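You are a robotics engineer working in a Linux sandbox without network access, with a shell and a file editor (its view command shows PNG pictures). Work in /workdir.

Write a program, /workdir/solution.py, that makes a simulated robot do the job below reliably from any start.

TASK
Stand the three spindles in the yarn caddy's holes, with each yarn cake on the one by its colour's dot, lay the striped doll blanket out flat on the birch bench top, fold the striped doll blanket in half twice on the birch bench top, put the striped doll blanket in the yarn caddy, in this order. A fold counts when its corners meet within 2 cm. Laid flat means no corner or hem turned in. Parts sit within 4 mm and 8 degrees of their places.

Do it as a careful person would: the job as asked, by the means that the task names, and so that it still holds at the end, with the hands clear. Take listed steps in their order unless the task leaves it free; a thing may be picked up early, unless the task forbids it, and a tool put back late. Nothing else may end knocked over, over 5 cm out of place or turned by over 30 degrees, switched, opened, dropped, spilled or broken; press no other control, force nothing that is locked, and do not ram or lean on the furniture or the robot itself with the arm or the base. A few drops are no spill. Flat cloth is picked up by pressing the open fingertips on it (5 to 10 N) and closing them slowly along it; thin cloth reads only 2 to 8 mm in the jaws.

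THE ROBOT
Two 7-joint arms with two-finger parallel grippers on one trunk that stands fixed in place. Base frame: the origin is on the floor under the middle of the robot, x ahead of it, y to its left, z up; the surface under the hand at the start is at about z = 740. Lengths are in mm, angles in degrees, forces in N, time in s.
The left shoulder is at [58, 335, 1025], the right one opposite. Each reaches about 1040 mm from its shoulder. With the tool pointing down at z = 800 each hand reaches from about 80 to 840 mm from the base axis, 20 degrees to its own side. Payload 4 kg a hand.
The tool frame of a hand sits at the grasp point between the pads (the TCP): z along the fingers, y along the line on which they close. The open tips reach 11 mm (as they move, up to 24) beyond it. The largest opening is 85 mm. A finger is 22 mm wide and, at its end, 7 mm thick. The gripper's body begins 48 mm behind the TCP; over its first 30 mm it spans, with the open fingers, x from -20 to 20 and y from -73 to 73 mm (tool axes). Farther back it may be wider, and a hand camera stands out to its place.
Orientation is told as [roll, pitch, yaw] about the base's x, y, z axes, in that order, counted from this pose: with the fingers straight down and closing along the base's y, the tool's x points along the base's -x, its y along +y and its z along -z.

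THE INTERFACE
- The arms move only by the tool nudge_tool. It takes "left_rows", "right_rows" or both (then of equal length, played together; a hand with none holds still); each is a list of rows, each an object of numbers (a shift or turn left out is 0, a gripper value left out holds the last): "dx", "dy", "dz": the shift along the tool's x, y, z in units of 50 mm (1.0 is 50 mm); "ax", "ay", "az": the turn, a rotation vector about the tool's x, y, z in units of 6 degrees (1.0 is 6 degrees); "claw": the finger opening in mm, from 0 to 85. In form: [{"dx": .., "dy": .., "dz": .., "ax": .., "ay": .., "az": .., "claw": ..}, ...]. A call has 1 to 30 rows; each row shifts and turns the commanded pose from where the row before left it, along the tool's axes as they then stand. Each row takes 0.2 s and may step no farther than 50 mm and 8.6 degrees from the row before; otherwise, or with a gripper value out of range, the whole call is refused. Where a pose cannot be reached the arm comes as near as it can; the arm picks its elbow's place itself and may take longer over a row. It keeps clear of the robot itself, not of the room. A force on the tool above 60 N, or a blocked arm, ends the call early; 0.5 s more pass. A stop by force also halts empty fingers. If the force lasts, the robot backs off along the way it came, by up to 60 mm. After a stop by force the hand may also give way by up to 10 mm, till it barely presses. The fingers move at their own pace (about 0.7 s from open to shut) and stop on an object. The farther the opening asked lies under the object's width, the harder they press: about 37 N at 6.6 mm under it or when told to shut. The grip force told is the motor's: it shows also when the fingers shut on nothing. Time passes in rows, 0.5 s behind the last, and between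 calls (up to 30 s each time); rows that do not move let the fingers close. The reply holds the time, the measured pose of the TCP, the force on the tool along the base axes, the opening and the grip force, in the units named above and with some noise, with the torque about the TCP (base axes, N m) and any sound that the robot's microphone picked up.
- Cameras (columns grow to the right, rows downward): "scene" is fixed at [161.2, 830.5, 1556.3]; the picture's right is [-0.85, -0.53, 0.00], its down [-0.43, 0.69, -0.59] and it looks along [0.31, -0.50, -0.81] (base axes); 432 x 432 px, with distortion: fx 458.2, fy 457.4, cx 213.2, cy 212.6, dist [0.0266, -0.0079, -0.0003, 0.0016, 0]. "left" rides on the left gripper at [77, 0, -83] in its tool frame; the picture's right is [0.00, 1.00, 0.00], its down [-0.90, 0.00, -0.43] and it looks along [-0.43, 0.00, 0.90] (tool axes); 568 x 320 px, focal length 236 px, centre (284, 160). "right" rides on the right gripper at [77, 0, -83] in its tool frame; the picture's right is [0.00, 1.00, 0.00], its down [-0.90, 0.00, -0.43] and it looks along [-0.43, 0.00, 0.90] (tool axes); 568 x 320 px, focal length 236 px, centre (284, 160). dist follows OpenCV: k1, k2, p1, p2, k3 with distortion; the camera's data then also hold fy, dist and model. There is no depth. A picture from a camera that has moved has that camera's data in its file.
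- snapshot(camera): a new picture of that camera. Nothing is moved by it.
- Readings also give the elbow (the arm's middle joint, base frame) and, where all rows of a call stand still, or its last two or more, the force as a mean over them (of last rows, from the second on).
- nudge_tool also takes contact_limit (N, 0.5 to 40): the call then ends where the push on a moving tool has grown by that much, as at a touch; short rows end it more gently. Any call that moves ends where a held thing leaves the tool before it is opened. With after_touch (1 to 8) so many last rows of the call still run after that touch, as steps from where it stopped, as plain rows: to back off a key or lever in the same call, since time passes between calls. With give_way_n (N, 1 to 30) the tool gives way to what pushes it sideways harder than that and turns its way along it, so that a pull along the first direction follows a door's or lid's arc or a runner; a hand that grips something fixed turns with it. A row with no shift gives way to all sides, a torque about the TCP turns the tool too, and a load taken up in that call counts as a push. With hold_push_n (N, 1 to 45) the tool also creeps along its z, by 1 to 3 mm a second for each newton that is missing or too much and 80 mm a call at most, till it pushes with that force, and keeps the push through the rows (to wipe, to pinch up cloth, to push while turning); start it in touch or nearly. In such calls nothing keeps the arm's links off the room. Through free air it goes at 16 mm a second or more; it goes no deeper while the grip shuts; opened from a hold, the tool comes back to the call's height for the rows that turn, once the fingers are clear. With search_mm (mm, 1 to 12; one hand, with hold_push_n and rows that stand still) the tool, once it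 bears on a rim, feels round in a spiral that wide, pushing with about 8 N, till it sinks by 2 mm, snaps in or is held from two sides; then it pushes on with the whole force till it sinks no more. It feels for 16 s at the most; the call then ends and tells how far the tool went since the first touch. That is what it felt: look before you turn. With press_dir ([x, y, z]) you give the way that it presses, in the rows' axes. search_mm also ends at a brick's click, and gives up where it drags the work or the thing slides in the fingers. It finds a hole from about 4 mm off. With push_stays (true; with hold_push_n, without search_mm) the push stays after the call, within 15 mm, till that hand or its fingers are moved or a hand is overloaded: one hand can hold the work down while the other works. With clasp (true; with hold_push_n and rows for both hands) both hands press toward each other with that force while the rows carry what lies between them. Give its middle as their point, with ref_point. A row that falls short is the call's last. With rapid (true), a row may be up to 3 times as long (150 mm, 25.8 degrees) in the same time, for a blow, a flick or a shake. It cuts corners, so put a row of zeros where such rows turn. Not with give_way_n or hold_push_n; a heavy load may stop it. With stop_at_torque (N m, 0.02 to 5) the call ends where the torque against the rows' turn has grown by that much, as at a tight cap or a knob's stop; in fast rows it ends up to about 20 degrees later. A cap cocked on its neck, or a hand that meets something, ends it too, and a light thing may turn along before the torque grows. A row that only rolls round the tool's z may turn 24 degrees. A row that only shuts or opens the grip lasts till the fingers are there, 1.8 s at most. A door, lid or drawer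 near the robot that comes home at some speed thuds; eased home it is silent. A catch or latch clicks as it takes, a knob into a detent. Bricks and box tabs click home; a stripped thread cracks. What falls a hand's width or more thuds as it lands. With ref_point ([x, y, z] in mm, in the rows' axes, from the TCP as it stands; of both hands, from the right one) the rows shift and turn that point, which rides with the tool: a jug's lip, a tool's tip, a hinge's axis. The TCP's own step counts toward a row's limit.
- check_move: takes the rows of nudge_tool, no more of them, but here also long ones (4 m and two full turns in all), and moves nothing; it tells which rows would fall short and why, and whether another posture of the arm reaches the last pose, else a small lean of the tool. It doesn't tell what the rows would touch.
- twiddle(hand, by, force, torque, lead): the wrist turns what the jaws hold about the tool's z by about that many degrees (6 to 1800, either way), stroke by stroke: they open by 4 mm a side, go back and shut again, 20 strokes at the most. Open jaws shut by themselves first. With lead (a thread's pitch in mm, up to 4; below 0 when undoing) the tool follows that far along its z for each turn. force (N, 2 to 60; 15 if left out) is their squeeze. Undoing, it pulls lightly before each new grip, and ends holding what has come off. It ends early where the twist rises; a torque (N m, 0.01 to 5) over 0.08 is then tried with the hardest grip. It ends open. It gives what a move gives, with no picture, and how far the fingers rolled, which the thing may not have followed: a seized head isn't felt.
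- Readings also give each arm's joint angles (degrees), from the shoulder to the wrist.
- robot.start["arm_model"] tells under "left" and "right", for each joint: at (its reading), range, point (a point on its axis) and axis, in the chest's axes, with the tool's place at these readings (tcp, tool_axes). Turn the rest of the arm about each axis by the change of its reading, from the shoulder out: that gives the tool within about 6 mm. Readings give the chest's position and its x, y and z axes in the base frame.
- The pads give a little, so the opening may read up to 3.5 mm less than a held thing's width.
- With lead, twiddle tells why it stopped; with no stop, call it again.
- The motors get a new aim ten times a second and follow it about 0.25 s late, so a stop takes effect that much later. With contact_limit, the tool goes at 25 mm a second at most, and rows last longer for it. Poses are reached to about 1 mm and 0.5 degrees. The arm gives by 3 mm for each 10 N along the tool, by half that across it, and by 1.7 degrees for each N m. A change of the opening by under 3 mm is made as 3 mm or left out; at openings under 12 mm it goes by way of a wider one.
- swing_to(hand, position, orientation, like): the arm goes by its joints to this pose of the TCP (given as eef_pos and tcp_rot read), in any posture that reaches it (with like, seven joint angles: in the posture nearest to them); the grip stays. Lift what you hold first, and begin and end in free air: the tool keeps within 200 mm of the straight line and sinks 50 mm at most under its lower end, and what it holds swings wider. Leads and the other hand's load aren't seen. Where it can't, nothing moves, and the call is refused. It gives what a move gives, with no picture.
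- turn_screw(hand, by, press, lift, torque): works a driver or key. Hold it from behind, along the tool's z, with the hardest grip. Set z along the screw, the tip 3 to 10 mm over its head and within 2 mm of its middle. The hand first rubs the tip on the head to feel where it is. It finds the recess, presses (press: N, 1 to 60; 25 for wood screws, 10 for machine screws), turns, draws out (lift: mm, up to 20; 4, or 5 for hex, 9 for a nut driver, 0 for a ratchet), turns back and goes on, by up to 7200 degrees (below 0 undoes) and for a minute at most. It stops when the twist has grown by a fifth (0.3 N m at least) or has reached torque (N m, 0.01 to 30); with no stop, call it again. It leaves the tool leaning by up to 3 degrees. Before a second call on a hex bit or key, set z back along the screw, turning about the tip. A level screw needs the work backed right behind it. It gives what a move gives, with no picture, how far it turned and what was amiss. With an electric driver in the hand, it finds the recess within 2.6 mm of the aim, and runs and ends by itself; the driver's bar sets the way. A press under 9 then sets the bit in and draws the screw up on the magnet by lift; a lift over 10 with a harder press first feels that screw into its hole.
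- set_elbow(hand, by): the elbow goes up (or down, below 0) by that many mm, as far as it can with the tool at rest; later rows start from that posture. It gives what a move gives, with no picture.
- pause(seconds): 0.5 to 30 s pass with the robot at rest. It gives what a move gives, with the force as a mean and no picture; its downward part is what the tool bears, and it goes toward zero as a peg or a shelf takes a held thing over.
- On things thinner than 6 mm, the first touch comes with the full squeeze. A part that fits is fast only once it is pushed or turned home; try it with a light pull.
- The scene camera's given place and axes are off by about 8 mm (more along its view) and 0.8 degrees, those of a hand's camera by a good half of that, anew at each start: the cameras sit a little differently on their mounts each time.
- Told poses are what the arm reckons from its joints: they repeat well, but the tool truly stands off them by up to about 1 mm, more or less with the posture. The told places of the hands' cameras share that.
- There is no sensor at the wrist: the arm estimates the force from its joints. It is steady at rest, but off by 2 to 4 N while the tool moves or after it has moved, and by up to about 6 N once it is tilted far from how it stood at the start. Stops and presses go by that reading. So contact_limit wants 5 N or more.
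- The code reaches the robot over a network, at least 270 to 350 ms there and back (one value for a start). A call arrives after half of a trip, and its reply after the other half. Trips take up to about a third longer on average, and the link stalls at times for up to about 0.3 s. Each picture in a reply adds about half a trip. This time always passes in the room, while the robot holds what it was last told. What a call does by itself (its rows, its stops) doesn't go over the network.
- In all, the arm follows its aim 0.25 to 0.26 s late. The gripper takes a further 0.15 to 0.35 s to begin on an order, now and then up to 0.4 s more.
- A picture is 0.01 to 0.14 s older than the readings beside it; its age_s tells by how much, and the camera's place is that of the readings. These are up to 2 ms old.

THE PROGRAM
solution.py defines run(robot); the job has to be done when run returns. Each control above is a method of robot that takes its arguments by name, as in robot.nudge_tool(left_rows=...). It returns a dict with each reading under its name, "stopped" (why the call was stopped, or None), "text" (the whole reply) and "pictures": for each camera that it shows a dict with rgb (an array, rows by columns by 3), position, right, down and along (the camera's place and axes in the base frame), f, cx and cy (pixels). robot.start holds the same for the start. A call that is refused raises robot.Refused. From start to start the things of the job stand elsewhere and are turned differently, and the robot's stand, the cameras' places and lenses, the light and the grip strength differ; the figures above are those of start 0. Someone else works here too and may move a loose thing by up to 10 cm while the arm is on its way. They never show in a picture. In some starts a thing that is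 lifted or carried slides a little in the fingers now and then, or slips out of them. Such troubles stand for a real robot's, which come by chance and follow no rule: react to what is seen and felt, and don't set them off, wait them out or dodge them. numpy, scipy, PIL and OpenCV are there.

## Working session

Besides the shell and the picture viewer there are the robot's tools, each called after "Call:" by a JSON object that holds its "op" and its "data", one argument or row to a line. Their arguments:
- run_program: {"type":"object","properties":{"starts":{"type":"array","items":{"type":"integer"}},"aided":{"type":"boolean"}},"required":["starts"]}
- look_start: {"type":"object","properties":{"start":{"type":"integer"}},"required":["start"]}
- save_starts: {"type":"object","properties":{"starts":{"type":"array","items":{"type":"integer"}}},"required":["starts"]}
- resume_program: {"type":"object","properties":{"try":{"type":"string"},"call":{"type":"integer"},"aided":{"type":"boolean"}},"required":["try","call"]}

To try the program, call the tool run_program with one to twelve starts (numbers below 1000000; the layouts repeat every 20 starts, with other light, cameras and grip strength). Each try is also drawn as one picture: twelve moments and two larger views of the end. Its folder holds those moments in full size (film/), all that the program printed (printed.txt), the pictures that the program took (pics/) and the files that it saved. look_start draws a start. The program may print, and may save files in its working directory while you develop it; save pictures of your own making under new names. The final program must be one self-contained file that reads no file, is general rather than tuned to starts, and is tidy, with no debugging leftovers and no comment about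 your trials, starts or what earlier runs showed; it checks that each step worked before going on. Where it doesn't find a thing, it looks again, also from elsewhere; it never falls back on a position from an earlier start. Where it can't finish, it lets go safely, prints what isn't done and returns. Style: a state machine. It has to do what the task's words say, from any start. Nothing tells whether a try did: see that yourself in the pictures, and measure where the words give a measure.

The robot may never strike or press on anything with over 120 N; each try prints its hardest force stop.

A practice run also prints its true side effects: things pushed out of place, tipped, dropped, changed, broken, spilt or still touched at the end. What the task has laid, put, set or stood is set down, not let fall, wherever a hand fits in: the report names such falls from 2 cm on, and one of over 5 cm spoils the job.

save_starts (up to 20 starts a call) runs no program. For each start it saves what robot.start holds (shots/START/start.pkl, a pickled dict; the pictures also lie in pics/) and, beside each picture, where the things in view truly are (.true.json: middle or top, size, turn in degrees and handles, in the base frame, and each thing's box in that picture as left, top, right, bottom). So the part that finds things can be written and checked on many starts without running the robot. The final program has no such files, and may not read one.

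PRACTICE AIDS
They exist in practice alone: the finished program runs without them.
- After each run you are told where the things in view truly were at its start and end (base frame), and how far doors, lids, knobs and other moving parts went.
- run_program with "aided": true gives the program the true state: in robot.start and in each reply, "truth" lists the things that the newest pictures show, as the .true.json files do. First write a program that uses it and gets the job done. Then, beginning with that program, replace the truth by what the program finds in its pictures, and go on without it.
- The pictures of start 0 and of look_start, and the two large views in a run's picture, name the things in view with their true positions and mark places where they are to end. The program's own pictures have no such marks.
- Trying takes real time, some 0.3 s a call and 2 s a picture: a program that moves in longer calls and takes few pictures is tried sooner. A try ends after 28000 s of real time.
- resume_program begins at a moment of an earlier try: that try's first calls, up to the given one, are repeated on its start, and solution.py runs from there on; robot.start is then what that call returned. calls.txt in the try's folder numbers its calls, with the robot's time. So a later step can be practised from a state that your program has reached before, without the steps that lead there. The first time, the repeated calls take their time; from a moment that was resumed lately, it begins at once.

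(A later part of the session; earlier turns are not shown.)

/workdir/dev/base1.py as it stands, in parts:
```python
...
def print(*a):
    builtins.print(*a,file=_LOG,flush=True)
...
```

Call:
{"op": "run_program", "data": {
  "starts": [460,463,465,469,470,471,473,474,478,479,462,467]
}}

```text
start 460: the program ran to its end; ended at 428 s after 182 calls; force stops 0; side effects: none; picture: runs/070_start460/film.png
truly, at the start (base frame, mm): caddy spindle middle [491.0, 493.0, 752.0], turned 91.0 degrees; yarn cake middle [397.0, 552.0, 766.0], turned -89.0 degrees; caddy spindle middle [490.0, 553.0, 752.0], turned 91.0 degrees; yarn cake middle [396.0, 632.0, 766.0], turned -89.0 degrees; caddy spindle middle [490.0, 613.0, 752.0], turned 91.0 degrees; yarn cake middle [398.0, 472.0, 766.0], turned -89.0 degrees; striped doll blanket middle [447.0, 170.0, 765.0], its own corners [[462.0, 151.0, 743.0], [462.0, 260.0, 743.0], [402.0, 236.0, 758.0], [377.0, 44.0, 743.0]], 26% lying open; birch bench top top [635.0, 455.0, 740.0], turned -90.0 degrees; yarn caddy top [446.0, 553.0, 746.0], turned 91.0 degrees; yarn caddy middle [402.0, 552.0, 756.0], turned 91.0 degrees; orange jumper middle [663.0, -137.0, 769.0], its own corners (two of the hem, then the upper outer ends) [[769.0, -144.0, 744.0], [565.0, -208.0, 743.0], [609.0, -148.0, 743.0], [660.0, -86.0, 743.0]], the middle of its top edge [694.0, -192.0, 741.0], 17% lying open
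truly, at the end (base frame, mm): caddy spindle middle [283.0, 630.0, 793.0], turned -133.0 degrees; yarn cake middle [285.0, 471.0, 790.0], turned -89.0 degrees; caddy spindle middle [283.0, 551.0, 793.0], turned -151.0 degrees; yarn cake middle [283.0, 550.0, 790.0], turned -89.0 degrees; caddy spindle middle [285.0, 471.0, 793.0], turned 40.0 degrees; yarn cake middle [282.0, 630.0, 790.0], turned -59.0 degrees; striped doll blanket middle [455.0, 558.0, 763.0], its own corners [[477.0, 505.0, 749.0], [498.0, 479.0, 765.0], [513.0, 486.0, 750.0], [504.0, 477.0, 749.0]], 25% lying open; birch bench top top [635.0, 455.0, 740.0], turned -90.0 degrees; yarn caddy top [446.0, 553.0, 746.0], turned 91.0 degrees; yarn caddy middle [402.0, 552.0, 756.0], turned 91.0 degrees
The job is done.

start 463: the program ran to its end; ended at 462 s after 186 calls; force stops 0; side effects: none; picture: runs/070_start463/film.png
truly, at the start (base frame, mm): caddy spindle middle [554.0, 401.0, 752.0], turned 108.0 degrees; yarn cake middle [446.0, 429.0, 766.0], turned -72.0 degrees; caddy spindle middle [535.0, 458.0, 752.0], turned 108.0 degrees; yarn cake middle [421.0, 505.0, 766.0], turned -72.0 degrees; caddy spindle middle [516.0, 515.0, 752.0], turned 108.0 degrees; yarn cake middle [471.0, 353.0, 766.0], turned -72.0 degrees; striped doll blanket middle [397.0, 21.0, 765.0], its own corners [[412.0, 2.0, 743.0], [412.0, 110.0, 743.0], [352.0, 86.0, 758.0], [327.0, -106.0, 743.0]], 26% lying open; birch bench top top [585.0, 305.0, 740.0], turned -90.0 degrees; yarn caddy top [493.0, 444.0, 746.0], turned 108.0 degrees; yarn caddy middle [451.0, 430.0, 756.0], turned 108.0 degrees
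truly, at the end (base frame, mm): caddy spindle middle [341.0, 394.0, 793.0], turned 40.0 degrees; yarn cake middle [366.0, 317.0, 790.0], turned -87.0 degrees; caddy spindle middle [316.0, 469.0, 793.0], turned -179.0 degrees; yarn cake middle [342.0, 393.0, 790.0], turned -87.0 degrees; caddy spindle middle [366.0, 318.0, 793.0], turned 27.0 degrees; yarn cake middle [315.0, 470.0, 790.0], turned -42.0 degrees; striped doll blanket middle [496.0, 446.0, 762.0], its own corners [[572.0, 386.0, 749.0], [563.0, 379.0, 765.0], [576.0, 387.0, 757.0], [573.0, 383.0, 754.0]], 25% lying open; birch bench top top [585.0, 305.0, 740.0], turned -90.0 degrees; yarn caddy top [495.0, 445.0, 746.0], turned 108.0 degrees; yarn caddy middle [453.0, 431.0, 756.0], turned 108.0 degrees
The job is done.

start 465: the program ran to its end; ended at 579 s after 264 calls; force stops 0; side effects: none; picture: runs/070_start465/film.png
truly, at the start (base frame, mm): caddy spindle middle [504.0, 314.0, 752.0], turned 67.0 degrees; yarn cake middle [441.0, 406.0, 766.0], turned -113.0 degrees; caddy spindle middle [527.0, 369.0, 752.0], turned 67.0 degrees; yarn cake middle [473.0, 480.0, 766.0], turned -113.0 degrees; caddy spindle middle [551.0, 424.0, 752.0], turned 67.0 degrees; yarn cake middle [410.0, 332.0, 766.0], turned -113.0 degrees; striped doll blanket middle [397.0, 20.0, 765.0], its own corners [[412.0, 1.0, 743.0], [412.0, 110.0, 743.0], [352.0, 86.0, 758.0], [327.0, -106.0, 743.0]], 26% lying open; birch bench top top [585.0, 305.0, 740.0], turned -90.0 degrees; yarn caddy top [486.0, 387.0, 746.0], turned 67.0 degrees; yarn caddy middle [446.0, 404.0, 756.0], turned 67.0 degrees
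truly, at the end (base frame, mm): caddy spindle middle [369.0, 524.0, 793.0], turned -161.0 degrees; yarn cake middle [304.0, 376.0, 790.0], turned -112.0 degrees; caddy spindle middle [337.0, 450.0, 793.0], turned -178.0 degrees; yarn cake middle [337.0, 450.0, 790.0], turned -113.0 degrees; caddy spindle middle [305.0, 376.0, 793.0], turned 17.0 degrees; yarn cake middle [370.0, 524.0, 790.0], turned -83.0 degrees; striped doll blanket middle [490.0, 384.0, 762.0], its own corners [[519.0, 300.0, 749.0], [490.0, 296.0, 761.0], [508.0, 290.0, 755.0], [503.0, 288.0, 749.0]], 25% lying open; birch bench top top [585.0, 305.0, 740.0], turned -90.0 degrees; yarn caddy top [486.0, 387.0, 746.0], turned 67.0 degrees; yarn caddy middle [446.0, 404.0, 756.0], turned 67.0 degrees
Setback: the blanket is out of reach
Setback: the blanket is out of reach
Setback: the blanket is out of reach
Setback: the blanket is out of reach
Setback: the blanket is out of reach
Setback: the blanket is out of reach
Setback: the blanket is out of reach
Setback: the blanket is out of reach
Setback: the blanket is out of reach
Setback: the blanket is out of reach
Setback: the blanket is out of reach
Setback: the blanket is out of reach
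Setback: the blanket is out of reach
Setback: the blanket is out of reach
Setback: the blanket is out of reach
Setback: the blanket is out of reach
Setback: the blanket is out of reach
Setback: the blanket is out of reach
Not done: lay the blanket out flat; fold it in half twice; put it in the caddy.

start 469: the program ran to its end; ended at 465 s after 195 calls; force stops 0; side effects: none; picture: runs/070_start469/film.png
truly, at the start (base frame, mm): caddy spindle middle [398.0, 497.0, 752.0], turned -175.0 degrees; yarn cake middle [346.0, 399.0, 766.0], turned 5.0 degrees; caddy spindle middle [339.0, 492.0, 752.0], turned -175.0 degrees; yarn cake middle [267.0, 393.0, 766.0], turned 5.0 degrees; caddy spindle middle [279.0, 487.0, 752.0], turned -175.0 degrees; yarn cake middle [426.0, 406.0, 766.0], turned 5.0 degrees; striped doll blanket middle [397.0, -29.0, 765.0], its own corners [[412.0, -48.0, 743.0], [412.0, 60.0, 743.0], [352.0, 36.0, 758.0], [327.0, -156.0, 743.0]], 26% lying open; birch bench top top [585.0, 255.0, 740.0], turned -90.0 degrees; yarn caddy top [342.0, 448.0, 746.0], turned -175.0 degrees; yarn caddy middle [346.0, 404.0, 756.0], turned -175.0 degrees
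truly, at the end (base frame, mm): caddy spindle middle [436.0, 293.0, 793.0], turned -6.0 degrees; yarn cake middle [436.0, 291.0, 790.0], turned -10.0 degrees; caddy spindle middle [355.0, 286.0, 793.0], turned 14.0 degrees; yarn cake middle [354.0, 286.0, 790.0], turned -25.0 degrees; caddy spindle middle [276.0, 279.0, 793.0], turned 22.0 degrees; yarn cake middle [275.0, 280.0, 790.0], turned -25.0 degrees; striped doll blanket middle [348.0, 456.0, 762.0], its own corners [[408.0, 518.0, 749.0], [425.0, 496.0, 759.0], [427.0, 512.0, 754.0], [425.0, 512.0, 749.0]], 24% lying open; birch bench top top [585.0, 255.0, 740.0], turned -90.0 degrees; yarn caddy top [342.0, 448.0, 746.0], turned -175.0 degrees; yarn caddy middle [346.0, 404.0, 756.0], turned -175.0 degrees
The job is done.

start 470: the program ran to its end; ended at 771 s after 310 calls; force stops 0; side effects: none; picture: runs/070_start470/film.png
truly, at the start (base frame, mm): caddy spindle middle [451.0, 552.0, 752.0], turned -132.0 degrees; yarn cake middle [481.0, 445.0, 766.0], turned 48.0 degrees; caddy spindle middle [411.0, 507.0, 752.0], turned -132.0 degrees; yarn cake middle [427.0, 385.0, 766.0], turned 48.0 degrees; caddy spindle middle [371.0, 462.0, 752.0], turned -132.0 degrees; yarn cake middle [534.0, 504.0, 766.0], turned 48.0 degrees; striped doll blanket middle [447.0, 20.0, 765.0], its own corners [[462.0, 1.0, 743.0], [462.0, 110.0, 743.0], [402.0, 86.0, 758.0], [377.0, -106.0, 743.0]], 26% lying open; birch bench top top [635.0, 305.0, 740.0], turned -90.0 degrees; yarn caddy top [444.0, 477.0, 746.0], turned -132.0 degrees; yarn caddy middle [477.0, 448.0, 756.0], turned -132.0 degrees
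truly, at the end (base frame, mm): caddy spindle middle [450.0, 545.0, 752.0], turned -131.0 degrees; yarn cake middle [481.0, 445.0, 766.0], turned 48.0 degrees; caddy spindle middle [411.0, 507.0, 752.0], turned -132.0 degrees; yarn cake middle [427.0, 385.0, 766.0], turned 48.0 degrees; caddy spindle middle [371.0, 462.0, 752.0], turned -132.0 degrees; yarn cake middle [534.0, 504.0, 766.0], turned 48.0 degrees; striped doll blanket middle [447.0, 20.0, 765.0], its own corners [[462.0, 1.0, 743.0], [462.0, 110.0, 743.0], [402.0, 86.0, 758.0], [377.0, -106.0, 743.0]], 26% lying open; birch bench top top [635.0, 305.0, 740.0], turned -90.0 degrees; yarn caddy top [444.0, 477.0, 746.0], turned -132.0 degrees; yarn caddy middle [477.0, 448.0, 756.0], turned -132.0 degrees
Setback: the arm finds no way: it found no way there; nothing moved
Setback: the arm finds no way: it found no way there; nothing moved
Setback: the arm finds no way: it found no way there; nothing moved
Setback: the arm finds no way: it found no way there; nothing moved
Setback: the arm finds no way: it found no way there; nothing moved
Setback: the arm finds no way: it found no way there; nothing moved
Setback: the arm finds no way: it found no way there; nothing moved
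Setback: the arm finds no way: it found no way there; nothing moved
Setback: the arm finds no way: it found no way there; nothing moved
Setback: the arm finds no way: it found no way there; nothing moved
Setback: the arm finds no way: it found no way there; nothing moved
Setback: the arm finds no way: it found no way there; nothing moved
Not done: stand the spindles in the holes; put each cake on its spindle; lay the blanket out flat; fold it in half twice; put it in the caddy.

start 471: the program ran to its end; ended at 490 s after 201 calls; force stops 0; side effects: none; picture: runs/070_start471/film.png
truly, at the start (base frame, mm): caddy spindle middle [301.0, 485.0, 752.0], turned -90.0 degrees; yarn cake middle [395.0, 425.0, 766.0], turned 90.0 degrees; caddy spindle middle [301.0, 425.0, 752.0], turned -90.0 degrees; yarn cake middle [395.0, 345.0, 766.0], turned 90.0 degrees; caddy spindle middle [301.0, 365.0, 752.0], turned -90.0 degrees; yarn cake middle [395.0, 505.0, 766.0], turned 90.0 degrees; striped doll blanket middle [397.0, 20.0, 765.0], its own corners [[412.0, 1.0, 743.0], [412.0, 110.0, 743.0], [352.0, 86.0, 758.0], [327.0, -106.0, 743.0]], 26% lying open; birch bench top top [585.0, 305.0, 740.0], turned -90.0 degrees; yarn caddy top [346.0, 425.0, 746.0], turned -90.0 degrees; yarn caddy middle [390.0, 425.0, 756.0], turned -90.0 degrees
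truly, at the end (base frame, mm): caddy spindle middle [508.0, 505.0, 793.0], turned -154.0 degrees; yarn cake middle [507.0, 505.0, 790.0], turned 90.0 degrees; caddy spindle middle [508.0, 425.0, 793.0], turned 9.0 degrees; yarn cake middle [509.0, 425.0, 790.0], turned 105.0 degrees; caddy spindle middle [509.0, 344.0, 793.0], turned -2.0 degrees; yarn cake middle [509.0, 343.0, 790.0], turned 56.0 degrees; striped doll blanket middle [352.0, 424.0, 762.0], its own corners [[411.0, 354.0, 749.0], [409.0, 351.0, 766.0], [417.0, 350.0, 758.0], [419.0, 349.0, 752.0]], 25% lying open; birch bench top top [585.0, 305.0, 740.0], turned -90.0 degrees; yarn caddy top [346.0, 425.0, 746.0], turned -90.0 degrees; yarn caddy middle [390.0, 425.0, 756.0], turned -90.0 degrees
The job is done.

start 473: the program ran to its end; ended at 1918 s after 795 calls; force stops 0; side effects: none; picture: runs/070_start473/film.png
truly, at the start (base frame, mm): caddy spindle middle [399.0, 452.0, 752.0], turned -19.0 degrees; yarn cake middle [486.0, 522.0, 766.0], turned 161.0 degrees; caddy spindle middle [456.0, 433.0, 752.0], turned -19.0 degrees; yarn cake middle [561.0, 496.0, 766.0], turned 161.0 degrees; caddy spindle middle [512.0, 414.0, 752.0], turned -19.0 degrees; yarn cake middle [410.0, 547.0, 766.0], turned 161.0 degrees; striped doll blanket middle [447.0, 170.0, 765.0], its own corners [[462.0, 151.0, 743.0], [462.0, 260.0, 743.0], [402.0, 236.0, 758.0], [377.0, 44.0, 743.0]], 26% lying open; birch bench top top [635.0, 455.0, 740.0], turned -90.0 degrees; yarn caddy top [470.0, 475.0, 746.0], turned -19.0 degrees; yarn caddy middle [484.0, 517.0, 756.0], turned -19.0 degrees; orange jumper middle [663.0, -137.0, 769.0], its own corners (two of the hem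, then the upper outer ends) [[769.0, -144.0, 744.0], [565.0, -208.0, 743.0], [609.0, -148.0, 743.0], [660.0, -86.0, 743.0]], the middle of its top edge [694.0, -192.0, 741.0], 17% lying open
truly, at the end (base frame, mm): caddy spindle middle [445.0, 654.0, 793.0], turned -130.0 degrees; yarn cake middle [446.0, 654.0, 790.0], turned 177.0 degrees; caddy spindle middle [521.0, 628.0, 793.0], turned -130.0 degrees; yarn cake middle [522.0, 628.0, 790.0], turned 176.0 degrees; caddy spindle middle [597.0, 603.0, 793.0], turned -130.0 degrees; yarn cake middle [596.0, 604.0, 790.0], turned 161.0 degrees; striped doll blanket middle [430.0, 70.0, 752.0], its own corners [[362.0, 25.0, 761.0], [350.0, -12.0, 743.0], [355.0, -15.0, 750.0], [362.0, 6.0, 754.0]], 29% lying open; birch bench top top [635.0, 455.0, 740.0], turned -90.0 degrees; yarn caddy top [470.0, 475.0, 746.0], turned -19.0 degrees; yarn caddy middle [484.0, 517.0, 756.0], turned -19.0 degrees
Setback: the fingers have missed the cloth
Setback: the fingers have missed the cloth
Setback: the fingers have missed the cloth
Setback: the fingers have missed the cloth
Not done: fold it in half twice; put it in the caddy.

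start 474: the program ran to its end; ended at 474 s after 195 calls; force stops 0; side effects: none; picture: runs/070_start474/film.png
truly, at the start (base frame, mm): caddy spindle middle [377.0, 405.0, 752.0], turned -15.0 degrees; yarn cake middle [459.0, 479.0, 766.0], turned 165.0 degrees; caddy spindle middle [435.0, 389.0, 752.0], turned -15.0 degrees; yarn cake middle [536.0, 458.0, 766.0], turned 165.0 degrees; caddy spindle middle [492.0, 373.0, 752.0], turned -15.0 degrees; yarn cake middle [382.0, 500.0, 766.0], turned 165.0 degrees; striped doll blanket middle [397.0, 121.0, 765.0], its own corners [[412.0, 102.0, 743.0], [412.0, 210.0, 743.0], [352.0, 186.0, 758.0], [327.0, -6.0, 743.0]], 26% lying open; birch bench top top [585.0, 405.0, 740.0], turned -90.0 degrees; yarn caddy top [446.0, 432.0, 746.0], turned -15.0 degrees; yarn caddy middle [458.0, 474.0, 756.0], turned -15.0 degrees
truly, at the end (base frame, mm): caddy spindle middle [412.0, 609.0, 793.0], turned -139.0 degrees; yarn cake middle [412.0, 609.0, 790.0], turned -180.0 degrees; caddy spindle middle [488.0, 588.0, 793.0], turned -141.0 degrees; yarn cake middle [488.0, 589.0, 790.0], turned 180.0 degrees; caddy spindle middle [566.0, 567.0, 793.0], turned -145.0 degrees; yarn cake middle [565.0, 568.0, 790.0], turned 164.0 degrees; striped doll blanket middle [451.0, 429.0, 762.0], its own corners [[494.0, 356.0, 749.0], [479.0, 345.0, 764.0], [490.0, 344.0, 756.0], [485.0, 340.0, 749.0]], 25% lying open; birch bench top top [585.0, 405.0, 740.0], turned -90.0 degrees; yarn caddy top [446.0, 432.0, 746.0], turned -15.0 degrees; yarn caddy middle [458.0, 474.0, 756.0], turned -15.0 degrees
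The job is done.

start 478: the program ran to its end; ended at 439 s after 183 calls; force stops 0; side effects: none; picture: runs/070_start478/film.png
truly, at the start (base frame, mm): caddy spindle middle [351.0, 485.0, 752.0], turned -90.0 degrees; yarn cake middle [445.0, 425.0, 766.0], turned 90.0 degrees; caddy spindle middle [351.0, 425.0, 752.0], turned -90.0 degrees; yarn cake middle [445.0, 345.0, 766.0], turned 90.0 degrees; caddy spindle middle [351.0, 365.0, 752.0], turned -90.0 degrees; yarn cake middle [445.0, 505.0, 766.0], turned 90.0 degrees; striped doll blanket middle [447.0, 21.0, 765.0], its own corners [[462.0, 2.0, 743.0], [462.0, 110.0, 743.0], [402.0, 86.0, 758.0], [377.0, -106.0, 743.0]], 26% lying open; birch bench top top [635.0, 305.0, 740.0], turned -90.0 degrees; yarn caddy top [396.0, 425.0, 746.0], turned -90.0 degrees; yarn caddy middle [440.0, 425.0, 756.0], turned -90.0 degrees
truly, at the end (base frame, mm): caddy spindle middle [558.0, 425.0, 793.0], turned -160.0 degrees; yarn cake middle [558.0, 506.0, 790.0], turned 90.0 degrees; caddy spindle middle [558.0, 506.0, 793.0], turned -152.0 degrees; yarn cake middle [559.0, 425.0, 790.0], turned 105.0 degrees; caddy spindle middle [558.0, 345.0, 793.0], turned -9.0 degrees; yarn cake middle [558.0, 345.0, 790.0], turned 59.0 degrees; striped doll blanket middle [409.0, 431.0, 761.0], its own corners [[453.0, 354.0, 749.0], [442.0, 344.0, 761.0], [456.0, 344.0, 757.0], [450.0, 338.0, 751.0]], 25% lying open; birch bench top top [635.0, 305.0, 740.0], turned -90.0 degrees; yarn caddy top [396.0, 425.0, 746.0], turned -90.0 degrees; yarn caddy middle [440.0, 425.0, 756.0], turned -90.0 degrees
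The job is done.

start 479: the program ran to its end; ended at 1170 s after 468 calls; force stops 0; side effects: none; picture: runs/070_start479/film.png
truly, at the start (base frame, mm): caddy spindle middle [351.0, 535.0, 752.0], turned -90.0 degrees; yarn cake middle [445.0, 475.0, 766.0], turned 90.0 degrees; caddy spindle middle [351.0, 475.0, 752.0], turned -90.0 degrees; yarn cake middle [445.0, 395.0, 766.0], turned 90.0 degrees; caddy spindle middle [351.0, 415.0, 752.0], turned -90.0 degrees; yarn cake middle [445.0, 555.0, 766.0], turned 90.0 degrees; striped doll blanket middle [447.0, 70.0, 765.0], its own corners [[462.0, 51.0, 743.0], [462.0, 160.0, 743.0], [402.0, 136.0, 758.0], [377.0, -56.0, 743.0]], 26% lying open; birch bench top top [635.0, 355.0, 740.0], turned -90.0 degrees; yarn caddy top [396.0, 475.0, 746.0], turned -90.0 degrees; yarn caddy middle [440.0, 475.0, 756.0], turned -90.0 degrees
truly, at the end (base frame, mm): caddy spindle middle [558.0, 555.0, 793.0], turned -140.0 degrees; yarn cake middle [558.0, 555.0, 790.0], turned 90.0 degrees; caddy spindle middle [558.0, 474.0, 793.0], turned 2.0 degrees; yarn cake middle [558.0, 474.0, 790.0], turned 90.0 degrees; caddy spindle middle [558.0, 395.0, 793.0], turned 0.0 degrees; yarn cake middle [558.0, 395.0, 790.0], turned 60.0 degrees; striped doll blanket middle [410.0, 481.0, 762.0], its own corners [[468.0, 406.0, 749.0], [448.0, 398.0, 763.0], [459.0, 396.0, 759.0], [462.0, 390.0, 754.0]], 25% lying open; birch bench top top [635.0, 355.0, 740.0], turned -90.0 degrees; yarn caddy top [396.0, 475.0, 746.0], turned -90.0 degrees; yarn caddy middle [440.0, 475.0, 756.0], turned -90.0 degrees
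Setback: the fingers have missed a layer
Setback: a layer has slipped
The job is done.

start 462: the program ran to its end; ended at 534 s after 216 calls; force stops 0; side effects: none; picture: runs/070_start462/film.png
truly, at the start (base frame, mm): caddy spindle middle [598.0, 674.0, 752.0], turned 156.0 degrees; yarn cake middle [505.0, 613.0, 766.0], turned -24.0 degrees; caddy spindle middle [544.0, 699.0, 752.0], turned 156.0 degrees; yarn cake middle [432.0, 646.0, 766.0], turned -24.0 degrees; caddy spindle middle [489.0, 723.0, 752.0], turned 156.0 degrees; yarn cake middle [578.0, 580.0, 766.0], turned -24.0 degrees; striped doll blanket middle [447.0, 170.0, 765.0], its own corners [[462.0, 151.0, 743.0], [462.0, 260.0, 743.0], [402.0, 236.0, 758.0], [377.0, 44.0, 743.0]], 26% lying open; birch bench top top [635.0, 455.0, 740.0], turned -90.0 degrees; yarn caddy top [525.0, 658.0, 746.0], turned 156.0 degrees; yarn caddy middle [507.0, 618.0, 756.0], turned 156.0 degrees; orange jumper middle [663.0, -137.0, 769.0], its own corners (two of the hem, then the upper outer ends) [[769.0, -144.0, 744.0], [565.0, -208.0, 743.0], [609.0, -148.0, 743.0], [660.0, -86.0, 743.0]], the middle of its top edge [694.0, -192.0, 741.0], 17% lying open
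truly, at the end (base frame, mm): caddy spindle middle [458.0, 509.0, 794.0], turned 21.0 degrees; yarn cake middle [531.0, 478.0, 790.0], turned -39.0 degrees; caddy spindle middle [531.0, 477.0, 793.0], turned 10.0 degrees; yarn cake middle [458.0, 509.0, 790.0], turned -36.0 degrees; caddy spindle middle [385.0, 544.0, 793.0], turned -150.0 degrees; yarn cake middle [386.0, 544.0, 790.0], turned -24.0 degrees; striped doll blanket middle [538.0, 665.0, 762.0], its own corners [[625.0, 686.0, 749.0], [631.0, 652.0, 755.0], [634.0, 665.0, 754.0], [635.0, 667.0, 749.0]], 25% lying open; birch bench top top [635.0, 455.0, 740.0], turned -90.0 degrees; yarn caddy top [525.0, 658.0, 746.0], turned 156.0 degrees; yarn caddy middle [507.0, 618.0, 756.0], turned 156.0 degrees
Setback: a layer has slipped
The job is done.

start 467: the program ran to its end; ended at 464 s after 189 calls; force stops 0; side effects: none; picture: runs/070_start467/film.png
truly, at the start (base frame, mm): caddy spindle middle [519.0, 712.0, 752.0], turned -158.0 degrees; yarn cake middle [499.0, 602.0, 766.0], turned 22.0 degrees; caddy spindle middle [463.0, 689.0, 752.0], turned -158.0 degrees; yarn cake middle [425.0, 572.0, 766.0], turned 22.0 degrees; caddy spindle middle [408.0, 666.0, 752.0], turned -158.0 degrees; yarn cake middle [573.0, 633.0, 766.0], turned 22.0 degrees; striped doll blanket middle [447.0, 170.0, 765.0], its own corners [[462.0, 151.0, 743.0], [462.0, 260.0, 743.0], [402.0, 236.0, 758.0], [377.0, 44.0, 743.0]], 26% lying open; birch bench top top [635.0, 455.0, 740.0], turned -90.0 degrees; yarn caddy top [480.0, 648.0, 746.0], turned -158.0 degrees; orange jumper middle [663.0, -137.0, 769.0], its own corners (two of the hem, then the upper outer ends)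 [[769.0, -144.0, 744.0], [565.0, -208.0, 743.0], [609.0, -148.0, 743.0], [660.0, -86.0, 743.0]], the middle of its top edge [694.0, -192.0, 741.0], 17% lying open
truly, at the end (base frame, mm): caddy spindle middle [616.0, 528.0, 793.0], turned 1.0 degrees; yarn cake middle [616.0, 527.0, 790.0], turned 8.0 degrees; caddy spindle middle [541.0, 497.0, 793.0], turned 7.0 degrees; yarn cake middle [542.0, 495.0, 790.0], turned 7.0 degrees; caddy spindle middle [468.0, 467.0, 793.0], turned 19.0 degrees; yarn cake middle [467.0, 468.0, 790.0], turned 7.0 degrees; striped doll blanket middle [467.0, 646.0, 763.0], its own corners [[389.0, 695.0, 749.0], [415.0, 717.0, 769.0], [389.0, 700.0, 758.0], [391.0, 704.0, 749.0]], 25% lying open; birch bench top top [635.0, 455.0, 740.0], turned -90.0 degrees; yarn caddy top [480.0, 648.0, 746.0], turned -158.0 degrees; yarn caddy middle [497.0, 607.0, 756.0], turned -158.0 degrees
The job is done.
```

```bash
cd /workdir; ls runs/070_start470 | tr '\n' ' '; sed -n '14,62p' runs/070_start470/calls.txt | cut -c1-110 | awk '{printf "%s:%s ", $1, substr($0, index($0,$4))} END {print ""}' | cut -c1-1500; echo; grep -E "holes|nudge l|swing|SETB|STATE" runs/064_start430/log.txt | sed -n '/STATE pick_spindle/,/STATE inspect/p' | head -20 | cut -c1-150
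python3 - <<'EOF'
import glob,cv2,numpy as np
f=sorted(glob.glob('runs/070_start473/pics/*left.png'),key=lambda p:int(p.split('/')[-1].split('_')[0]))
print(len(f))
ims=[cv2.resize(cv2.imread(p)[20:260,130:470],(170,120),interpolation=cv2.INTER_AREA) for p in f[24:]]
ims+= [np.zeros_like(ims[0])]*(-len(ims)%9)
cv2.imwrite('tmp/v.png',np.vstack([np.hstack(ims[i:i+9]) for i in range(0,len(ims),9)]))
EOF
```

```text
calls.txt film film.png pics printed.txt solution.py 14:snapshot 15:nudge_tool 16:snapshot 17:nudge_tool 18:nudge_tool 19:nudge_tool 20:nudge_tool 21:nudge_tool 22:nudge_tool 23:snapshot 24:nudge_tool 25:nudge_tool 26:nudge_tool 27:nudge_tool 28:nudge_tool 29:set_elbow 30:nudge_tool 31:nudge_tool 32:nudge_tool 33:nudge_tool 34:snapshot 35:nudge_tool 36:snapshot 37:nudge_tool 38:nudge_tool 39:nudge_tool 40:nudge_tool 41:nudge_tool 42:nudge_tool 43:snapshot 44:nudge_tool 45:nudge_tool 46:nudge_tool 47:nudge_tool 48:nudge_tool 49:set_elbow 50:nudge_tool 51:nudge_tool 52:nudge_tool 53:nudge_tool 54:snapshot 55:nudge_tool 56:snapshot 57:nudge_tool 58:snapshot 59:nudge_tool 60:set_elbow 61:snapshot 62:nudge_tool 

STATE pick_spindle
   #15 nudge l [445.  558.5 851.1 -42.1  -9.7   0.2] F [-0.5 -1.1 -0.9] o 85.2 0 q [-23  34   3  99  10  51  61] t44/56  
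   #17 nudge l [471.8 534.5 812.9 -42.   -9.8   0.1] F [ 1.3 -0.9 -1. ] o 34.1 0 q [-19  40   3  98  10  48  56] t46/60  
   #18 nudge l [471.2 533.9 776.  -42.   -9.9   0.1] F [ 0.5 -1.5  1. ] o 34.1 0 q [-18  43   4  99   9  42  56] t49/62  
   #19 nudge l [471.3 534.  772.7 -41.6  -9.8   0.1] F [ 2.2 -1.3  1.2] o 34.1 0 q [-18  44   4  99   9  42  56] t50/63  
   #20 nudge l [471.5 534.  772.7 -41.5  -9.8   0.1] F [ 2.6 -0.4  1.4] o 11.5 24 q [-18  44   4  99   9  42  56] t51/65  
   #21 nudge l [471.6 534.  823.1 -41.4  -9.8   0.1] F [-0.7 -0.6 -0.2] o 11.5 24 q [-18  38   4  97   8  49  57] t53/67  
STATE stand_spindle
   holes (0, 1, 2) [(np.float64(29.971347132710637), 80), (np.float64(25.8173532472441), 80), (np.float64(25.261664242821748), 80)]
   #22 nudge l [595.6 261.9 955.9 111.5  25.   -0.2] F [ 0.1 -0.8  1.1] o 11.5 23 q [  36   51   45   58  -10   91 -112] t61/80  
   #24 nudge l [615.5 409.8 918.8  80.1  80.   -0.2] F [-1.6  0.4  1.2] o 11.5 23 q [  54   76   61   85   24   56 -116] t65/88  
   #26 nudge l [615.2 409.2 855.1  80.2  80.1  -0.1] F [1.4 0.6 2. ] o 11.5 24 q [  32   69   15   82   63   78 -147] t69/93  
   #27 nudge l [614.9 409.8 849.   80.1  80.   -0.1] F [1.5 0.6 1.7] o 11.5 24 q [  32   70   15   82   63   78 -147] t70/94  
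   #29 nudge l [615.  409.2 839.8  79.9  80.2   0. ] F [ 0.6 -0.2  1.3] o 11.5 23 q [  32   71   15   81   63   78 -148] t73/99 stopped in row 7 (left
   #30 nudge l [618.4 409.2 818.6  82.9  80.9   0.8] F [-6.4  4.6  8.9] o 12.0 24 q [  32   75   16   75   59   80 -145] t92/142  
   #31 nudge l [618.8 409.2 818.5  82.9  80.9   0.9] F [2.3 1.3 1.2] o 34.3 0 q [  32   75   16   75   59   80 -144] t94/145  
   #32 nudge l [617.5 404.3 864.8  79.3  78.9  -0.8] F [1.2 1.9 1.1] o 34.3 0 q [  34   67   17   83   62   76 -146] t95/147  
STATE inspect
STATE pick_spindle
   #35 nudge l [410.8 509.7 842.8 -42.4  -8.8  -0.6] F [-0.4 -0.9  1. ] o 85.2 0 q [-43  34 -31 108  32  51  36] t106/163  
66
```

View /workdir/tmp/v.png

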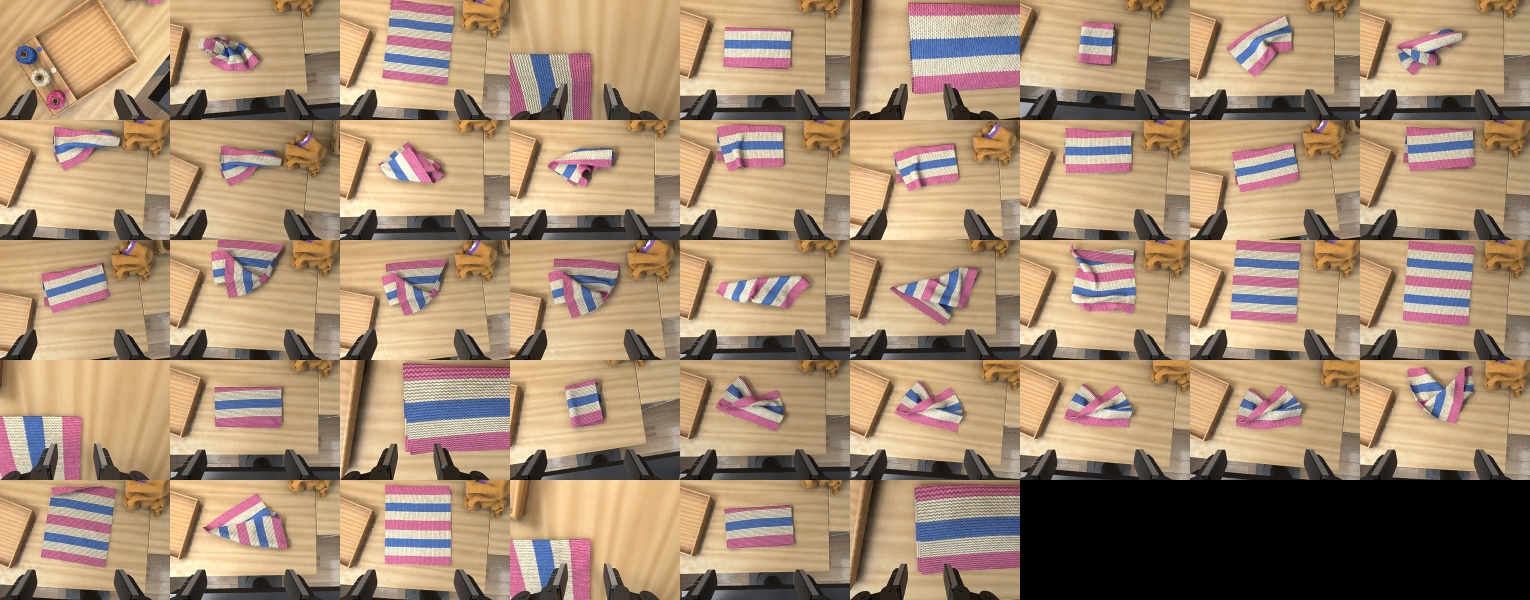

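```bash
cd /workdir; ls src; cat src/g_*.py; grep -n "def ways_to_stow" -A48 src/f_*.py; grep -n "SLACK_OPENING" -B14 -A14 src/f_*.py | sed -n 20,120p
```

```text
a_core.py
b_view.py
c_parts.py
d_caddy.py
e_cloth.py
f_blanket.py
g_job.py
z_dev.py
# ---------------------------------------------------------------- the job

MOST_STATES = 66


def carry_out(work):
    """The state machine: each state returns the next, or None once the work is done.  Returns whether it is."""
    state = work.start
    for _ in range(MOST_STATES):
        log('STATE', getattr(state, 'func', state).__name__)  #DBG
        try:
            state = state()
        except Setback as setback:
            log('SETBACK', setback)  #DBG
            print(f'Setback: {setback}')
            state = work.let_go
        if state is None:
            return True
    with contextlib.suppress(Setback):
        work.let_go()
    return False


def run(robot):
    body = Body(robot)
    eyes = Eyes(body)
    caddy_work = CaddyWork(body, eyes)
    blanket_work = BlanketWork(body, eyes, caddy_work)
    # The caddy comes once more at the end, to see that its parts are still in place.
    for work in (caddy_work, blanket_work, caddy_work):
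        if not carry_out(work):
            break
    for hand in HANDS:
        with contextlib.suppress(Setback):
            body.park(hand)
    undone = caddy_work.undone() + blanket_work.undone()
    print(f'Not done: {"; ".join(undone)}.' if undone else 'The job is done.')
309:    def ways_to_stow(self, take):
310-        """Nips at which to set the blanket down in the tray, best with its corners tipped up, and their worth."""
311-        chain, caddy, points = self.body.chain['left'], self.caddy_work.caddy, self.caddy_work.obstacles()
312-        lift = take.along(LIFT_WAY)
313-        if not self.can_carry([take], {'left': lift}):
314-            return
315-        worth = min(chain.ease(take.pose(take.bite, 0)), 14) - abs(take.tilt) / 2
316-        for quarter, before, aside, tip in itertools.product(range(4), (68, 60), (2, -14, 18), (12, 6, 0)):
317-            inward = toward(caddy.angle + 90 * quarter)
318-            corner = caddy.point(0, TRAY_MIDDLE) - before * inward + (aside - PACKET_WIDTH / 2) * left_of(inward)
319-            put = self.packet_nip(corner, inward, take.tilt + tip, TRAY_FLOOR)
320-            way = put.along(STOW_WAY)
321-            room = min(hand_clearance(way[-2], PACKET_THICKNESS, points), hand_clearance(way[-1], STOW_OPENING, points),
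322-                       *(hand_clearance(stop, LEAVE_OPENING, points) for stop in put.along(LEAVE_WAY)))
323-            ease = min(map(chain.ease, (at_height(way[0], CARRY_HEIGHT), way[0], way[-1]))) if room > 2 else 0
324-            if ease > 4:
325-                turn = abs(wrap(chain.twist(way[0])) - wrap(chain.twist(lift[-1])))
326-                log('      way', take.tilt, tip, quarter, before, aside, 'worth %.0f ease %.0f room %.0f turn %.0f' % (worth, ease, room, turn))  #DBG
327-                yield worth + min(ease, 15) + min(room, 5) - turn / 20 + (before - abs(aside - 2)) / 4 + tip / 3, put
328-
329-    def stow(self):
330-        """Take the folded blanket by its hems and lay it in the tray; after a setback, with a deeper bite."""
331-        body = self.body
332-        self.caddy_work.locate()
333-        inward = unit(self.corners[1].sum(0) - self.corners[0].sum(0))
334-        corner = min(self.corners[0], key=lambda corner: corner @ left_of(inward)) + 4 * min(self.setbacks, 2) * inward
335-        takes = [self.packet_nip(corner, inward, tilt, BENCH) for tilt in (0, -4, -8, -12)]
336-        plans = [(worth, take, put) for take in takes for worth, put in self.ways_to_stow(take)]
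337-        if not plans:
338-            return self.spread
339-        worth, take, put = max(plans, key=lambda plan: plan[0])
340-        log('   stow plan %.0f' % worth, take.tilt, put.tilt, round(wrap(bearing(-put.outward) - self.caddy_work.caddy.angle)), self.caddy_work.caddy.own(put.edge))  #DBG
341-        least = THREE_LAYERS - 0.4 * min(self.setbacks, 3)
342-        self.pinch([take])
343-        if body.opening('left') < least + 0.4:
344-            raise Setback('the fingers have missed a layer')
345-        self.way_down = {'left': take.along(STOW_WAY)}
346-        body.go('left', *take.along(LIFT_WAY), pace=25)
347-        way = put.along(STOW_WAY)
348-        body.travel('left', way[0], CARRY_HEIGHT, pace=25)
349-        self.eyes.look('left'); corners('carried')  #DBG
350-        if body.opening('left') < least:
351-            raise Setback('a layer has slipped')
352-        self.way_down = {'left': way[1:]}
353-        self.place = self.caddy_work.caddy.point(0, TRAY_MIDDLE)
354-        body.go('left', *way[1:], pace=25)
355-        self.way_down = {}
356-        body.grip(STOW_OPENING, 'left')
357-        body.go('left', *[np.r_[stop, LEAVE_OPENING] for stop in put.along(LEAVE_WAY)], pace=25)
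20-SECOND_FOLD_WAY = ((235, 46, 0), (196, 86, 8), (141, 106, 15), (87, 91, 17), (49, 56, 11), (34, 26, 0))
21-# Ways of the fingertips with the folded blanket, the distance counted inward from its hems.  The fingers open
22-# once most of it lies, while the lowest corner is still free to uncurl.
23-LIFT_WAY = ((51, 45), (86, 105), (155, 180))
24-STOW_WAY = ((122, 162), (114, 119), (64, 55), (42, 35))
--
260-    def fold(self, nips, ends, way, flick):
261-        """Carry edges over to where they are to end.  Returns False where that is out of reach."""
262-        for share in (1, 0.5, 0):
263-            ways = {nip.hand: [nip.carrying(at(end + back * unit(nip.edge - end), BENCH + height), nip.heading,
264-                                            share * trail) for back, height, trail in way]
265-                    for nip, end in zip(nips, ends)}
266-            if self.can_carry(nips, ways):
267-                break
268-        else:
269-            return False
270-        log('   trail', share)  #DBG
271-        self.pinch(nips)
272-        self.way_down = {nip.hand: [ways[nip.hand][2], ways[nip.hand][0], nip.pose(27, 21)] for nip in nips}
273-        self.body.go_both(ways, pace=25)
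274:        self.body.grip(SLACK_OPENING, *ways)
275-        self.release(60, flick * unit(ends[0] - nips[0].edge))
276-        return True
277-
278-    def fold_once(self):
279-        """Lay the far hem on the near one."""
280-        near, far = (pair[np.argsort(-pair[:, 1])] for pair in self.corners[np.argsort(self.corners[..., 0].sum(1))])
281-        leftward = unit(far[0] - far[1])
282-        insets = np.array([-14 * leftward, 14 * leftward])
283-        nips = [Nip(hand, edge, -left_of(leftward), 1) for hand, edge in zip(HANDS, far + insets)]
284-        if leftward[1] < 0.8 or not self.fold(nips, near + insets - FOLD_SHIFT * leftward, FIRST_FOLD_WAY, 25):
285-            return self.spread
286-        self.place = (3 * near + far).mean(0) / 4
287-        return self.survey
288-
```

```bash
cd /workdir; grep -n "def choose_hole" -A75 src/d_*.py; grep -n "def swing" -A32 src/a_*.py
```

```text
208:    def choose_hole(self, end):
209-        """The next hole, in the order that leaves the most room for all of them, and the heading to come with."""
210-        chain, points = self.body.chain[HAND], self.obstacles()
211-        empty = [index for index in range(3) if not self.spindle_in[index]]
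212-        shafts = {index: column(self.caddy.hole(index), SPINDLE_RADIUS, BLOCK_TOP, SPINDLE_TOP) for index in empty}
213-        ways = []
214-        for index, heading in itertools.product(empty, range(0, 360, 10)):
215-            seat = holding(end, at(self.caddy.hole(index), BLOCK_TOP - TENON_LENGTH), heading, 90 - SPINDLE_TILT)
216-            room = hand_clearance(seat, SPINDLE_OPENING, points)
217-            ease = min(chain.ease(seat), chain.ease(at_height(seat, 915))) if room > 3 else 0
218-            if ease > 3:
219-                beside = {other: hand_clearance(seat, SPINDLE_OPENING, shafts[other]) for other in empty}
220-                ways.append((index, heading, min(ease, 22) - abs(wrap(chain.twist(seat))) / 60, room, beside))
221-
222-        def best(index, earlier):
223-            rooms = [min([room, *(beside[other] for other in earlier)]) for *_, room, beside in ways]
224-            return max([(way[2] + min(room, 12), way[1]) for way, room in zip(ways, rooms)
225-                        if way[0] == index and room > 3], default=(-99, None))
226-
227-        def worth(order):
228-            scores = [best(index, order[:count])[0] for count, index in enumerate(order)]
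229-            return min(scores) + sum(scores) / 10
230-
231-        order = max(itertools.permutations(empty), key=worth)
232-        log('   holes', order, [best(index, order[:count]) for count, index in enumerate(order)])  #DBG
233-        heading = best(order[0], ())[1]
234-        if heading is None:
235-            raise Setback('no hole can be reached with a spindle')
236-        return order[0], heading
237-
238-    def pick_spindle(self):
239-        body = self.body
240-        middle, angle, roll = self.choose_spindle()
241-        grasp, _ = self.spindle_grasp(middle, angle, roll)
242-        ahead, above = CLOSE_LOOKS[self.setbacks % 3]
243-        body.travel(HAND, shifted(grasp, at(ahead * toward(angle), above)), opening=85)
244-        fit = fit_spindle(self.eyes.look(HAND), middle, angle)
245-        if fit is None or abs(wrap(fit[1] - angle)) > 10:
246-            raise Setback('the spindle is not where it was seen')
247-        grasp, end = self.spindle_grasp(*fit, roll)
248-        self.spindles = [spindle for spindle in self.spindles if spindle[0] is not middle]
249-        self.take(Load(self.caddy, grasp, SPINDLE_OPENING, end), 0, 2 * SPINDLE_RADIUS)
250-        return self.stand_spindle
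251-
252-    def take(self, load, squeeze, width):
253-        """Go down round a part, shut the fingers to an opening, lift it, and see that something that wide is held."""
254-        body = self.body
255-        body.go(HAND, np.r_[shifted(load.grasp, 42 * UP), load.opening])
256-        body.go(HAND, shifted(load.grasp, 5 * UP), contact_limit=12)
257-        body.settle(HAND, load.grasp)
258-        body.grip(squeeze, HAND)
259-        self.load = load
260-        body.go(HAND, shifted(load.grasp, 50 * UP))
261-        if abs(body.opening(HAND) - width + 0.5) > 3:
262-            raise Setback('the fingers do not hold the part')
263-
264-    def stand_spindle(self):
265-        body, end = self.body, self.load.point
266-        index, heading = self.choose_hole(end)
267-
268-        def over_hole(height):
269-            return holding(end, at(self.caddy.hole(index), BLOCK_TOP + height), heading, 90 - SPINDLE_TILT)
270-
271-        if not self.stands_still(over_hole(0)):
272-            return self.stand_spindle
273-        body.travel(HAND, over_hole(78), 915)
274-        body.go(HAND, over_hole(14))
275-        body.settle(HAND, over_hole(10))
276-        self.eyes.look(HAND)  #DBG
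277-        self.seat(over_hole(-TENON_LENGTH))
278-        body.grip(SPINDLE_OPENING, HAND)
279-        self.load = None
280-        body.go(HAND, over_hole(30))
281-        self.spindle_in[index] = True
282-        return self.inspect
283-
315:    def swing(self, hand, goal):
316-        joints = self.chain[hand].solve(goal)
317-        if joints is None:
318-            raise Setback('a pose is out of reach')
319-        turn = Rotation.from_matrix(axes_of(goal) @ TOLD_ZERO).as_euler('xyz', degrees=True)
320-        try:
321-            self.reading = self.robot.swing_to(hand=hand, position=goal[:3].tolist(), orientation=turn.tolist(),
322-                                               like=joints.tolist())
323-        except self.robot.Refused as refusal:
324-            raise Setback(f'the arm finds no way: {refusal}')
325-        self.aim[hand] = self.unwound(hand, self.measured(hand) if self.reading['stopped'] else goal)
326-
327-    def raise_elbow(self, hand, play=60.0):
328-        """Bring an elbow that has drifted aside back up."""
329-        joints = self.chain[hand].solve(self.aim[hand])
330-        if joints is not None:
331-            rise = self.chain[hand].forward(joints)[2][3, 2] - self.told(hand, 'elbow')[2]
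332-            if rise > play:
333-                self.reading = self.robot.set_elbow(hand=hand, by=float(rise + 10))
334-
335-    def parked(self, hand):
336-        """A high pose near the arm's base, out of the other hand's way."""
337-        side = {'left': 0, 'right': -30}[hand]
338-        return pose(at(self.chain[hand].base + 270 * toward(side), 1080), side)
339-
340-    def park(self, hand):
341-        if norm((self.aim[hand] - self.parked(hand))[:3]) > 20:
342-            self.travel(hand, self.parked(hand), opening=85)
343-
344-    def rise(self, hand, by):
345-        self.move({hand: [shifted(self.aim[hand], by * UP)]})
346-
347-    def feel_in(self, hand, direction):
```

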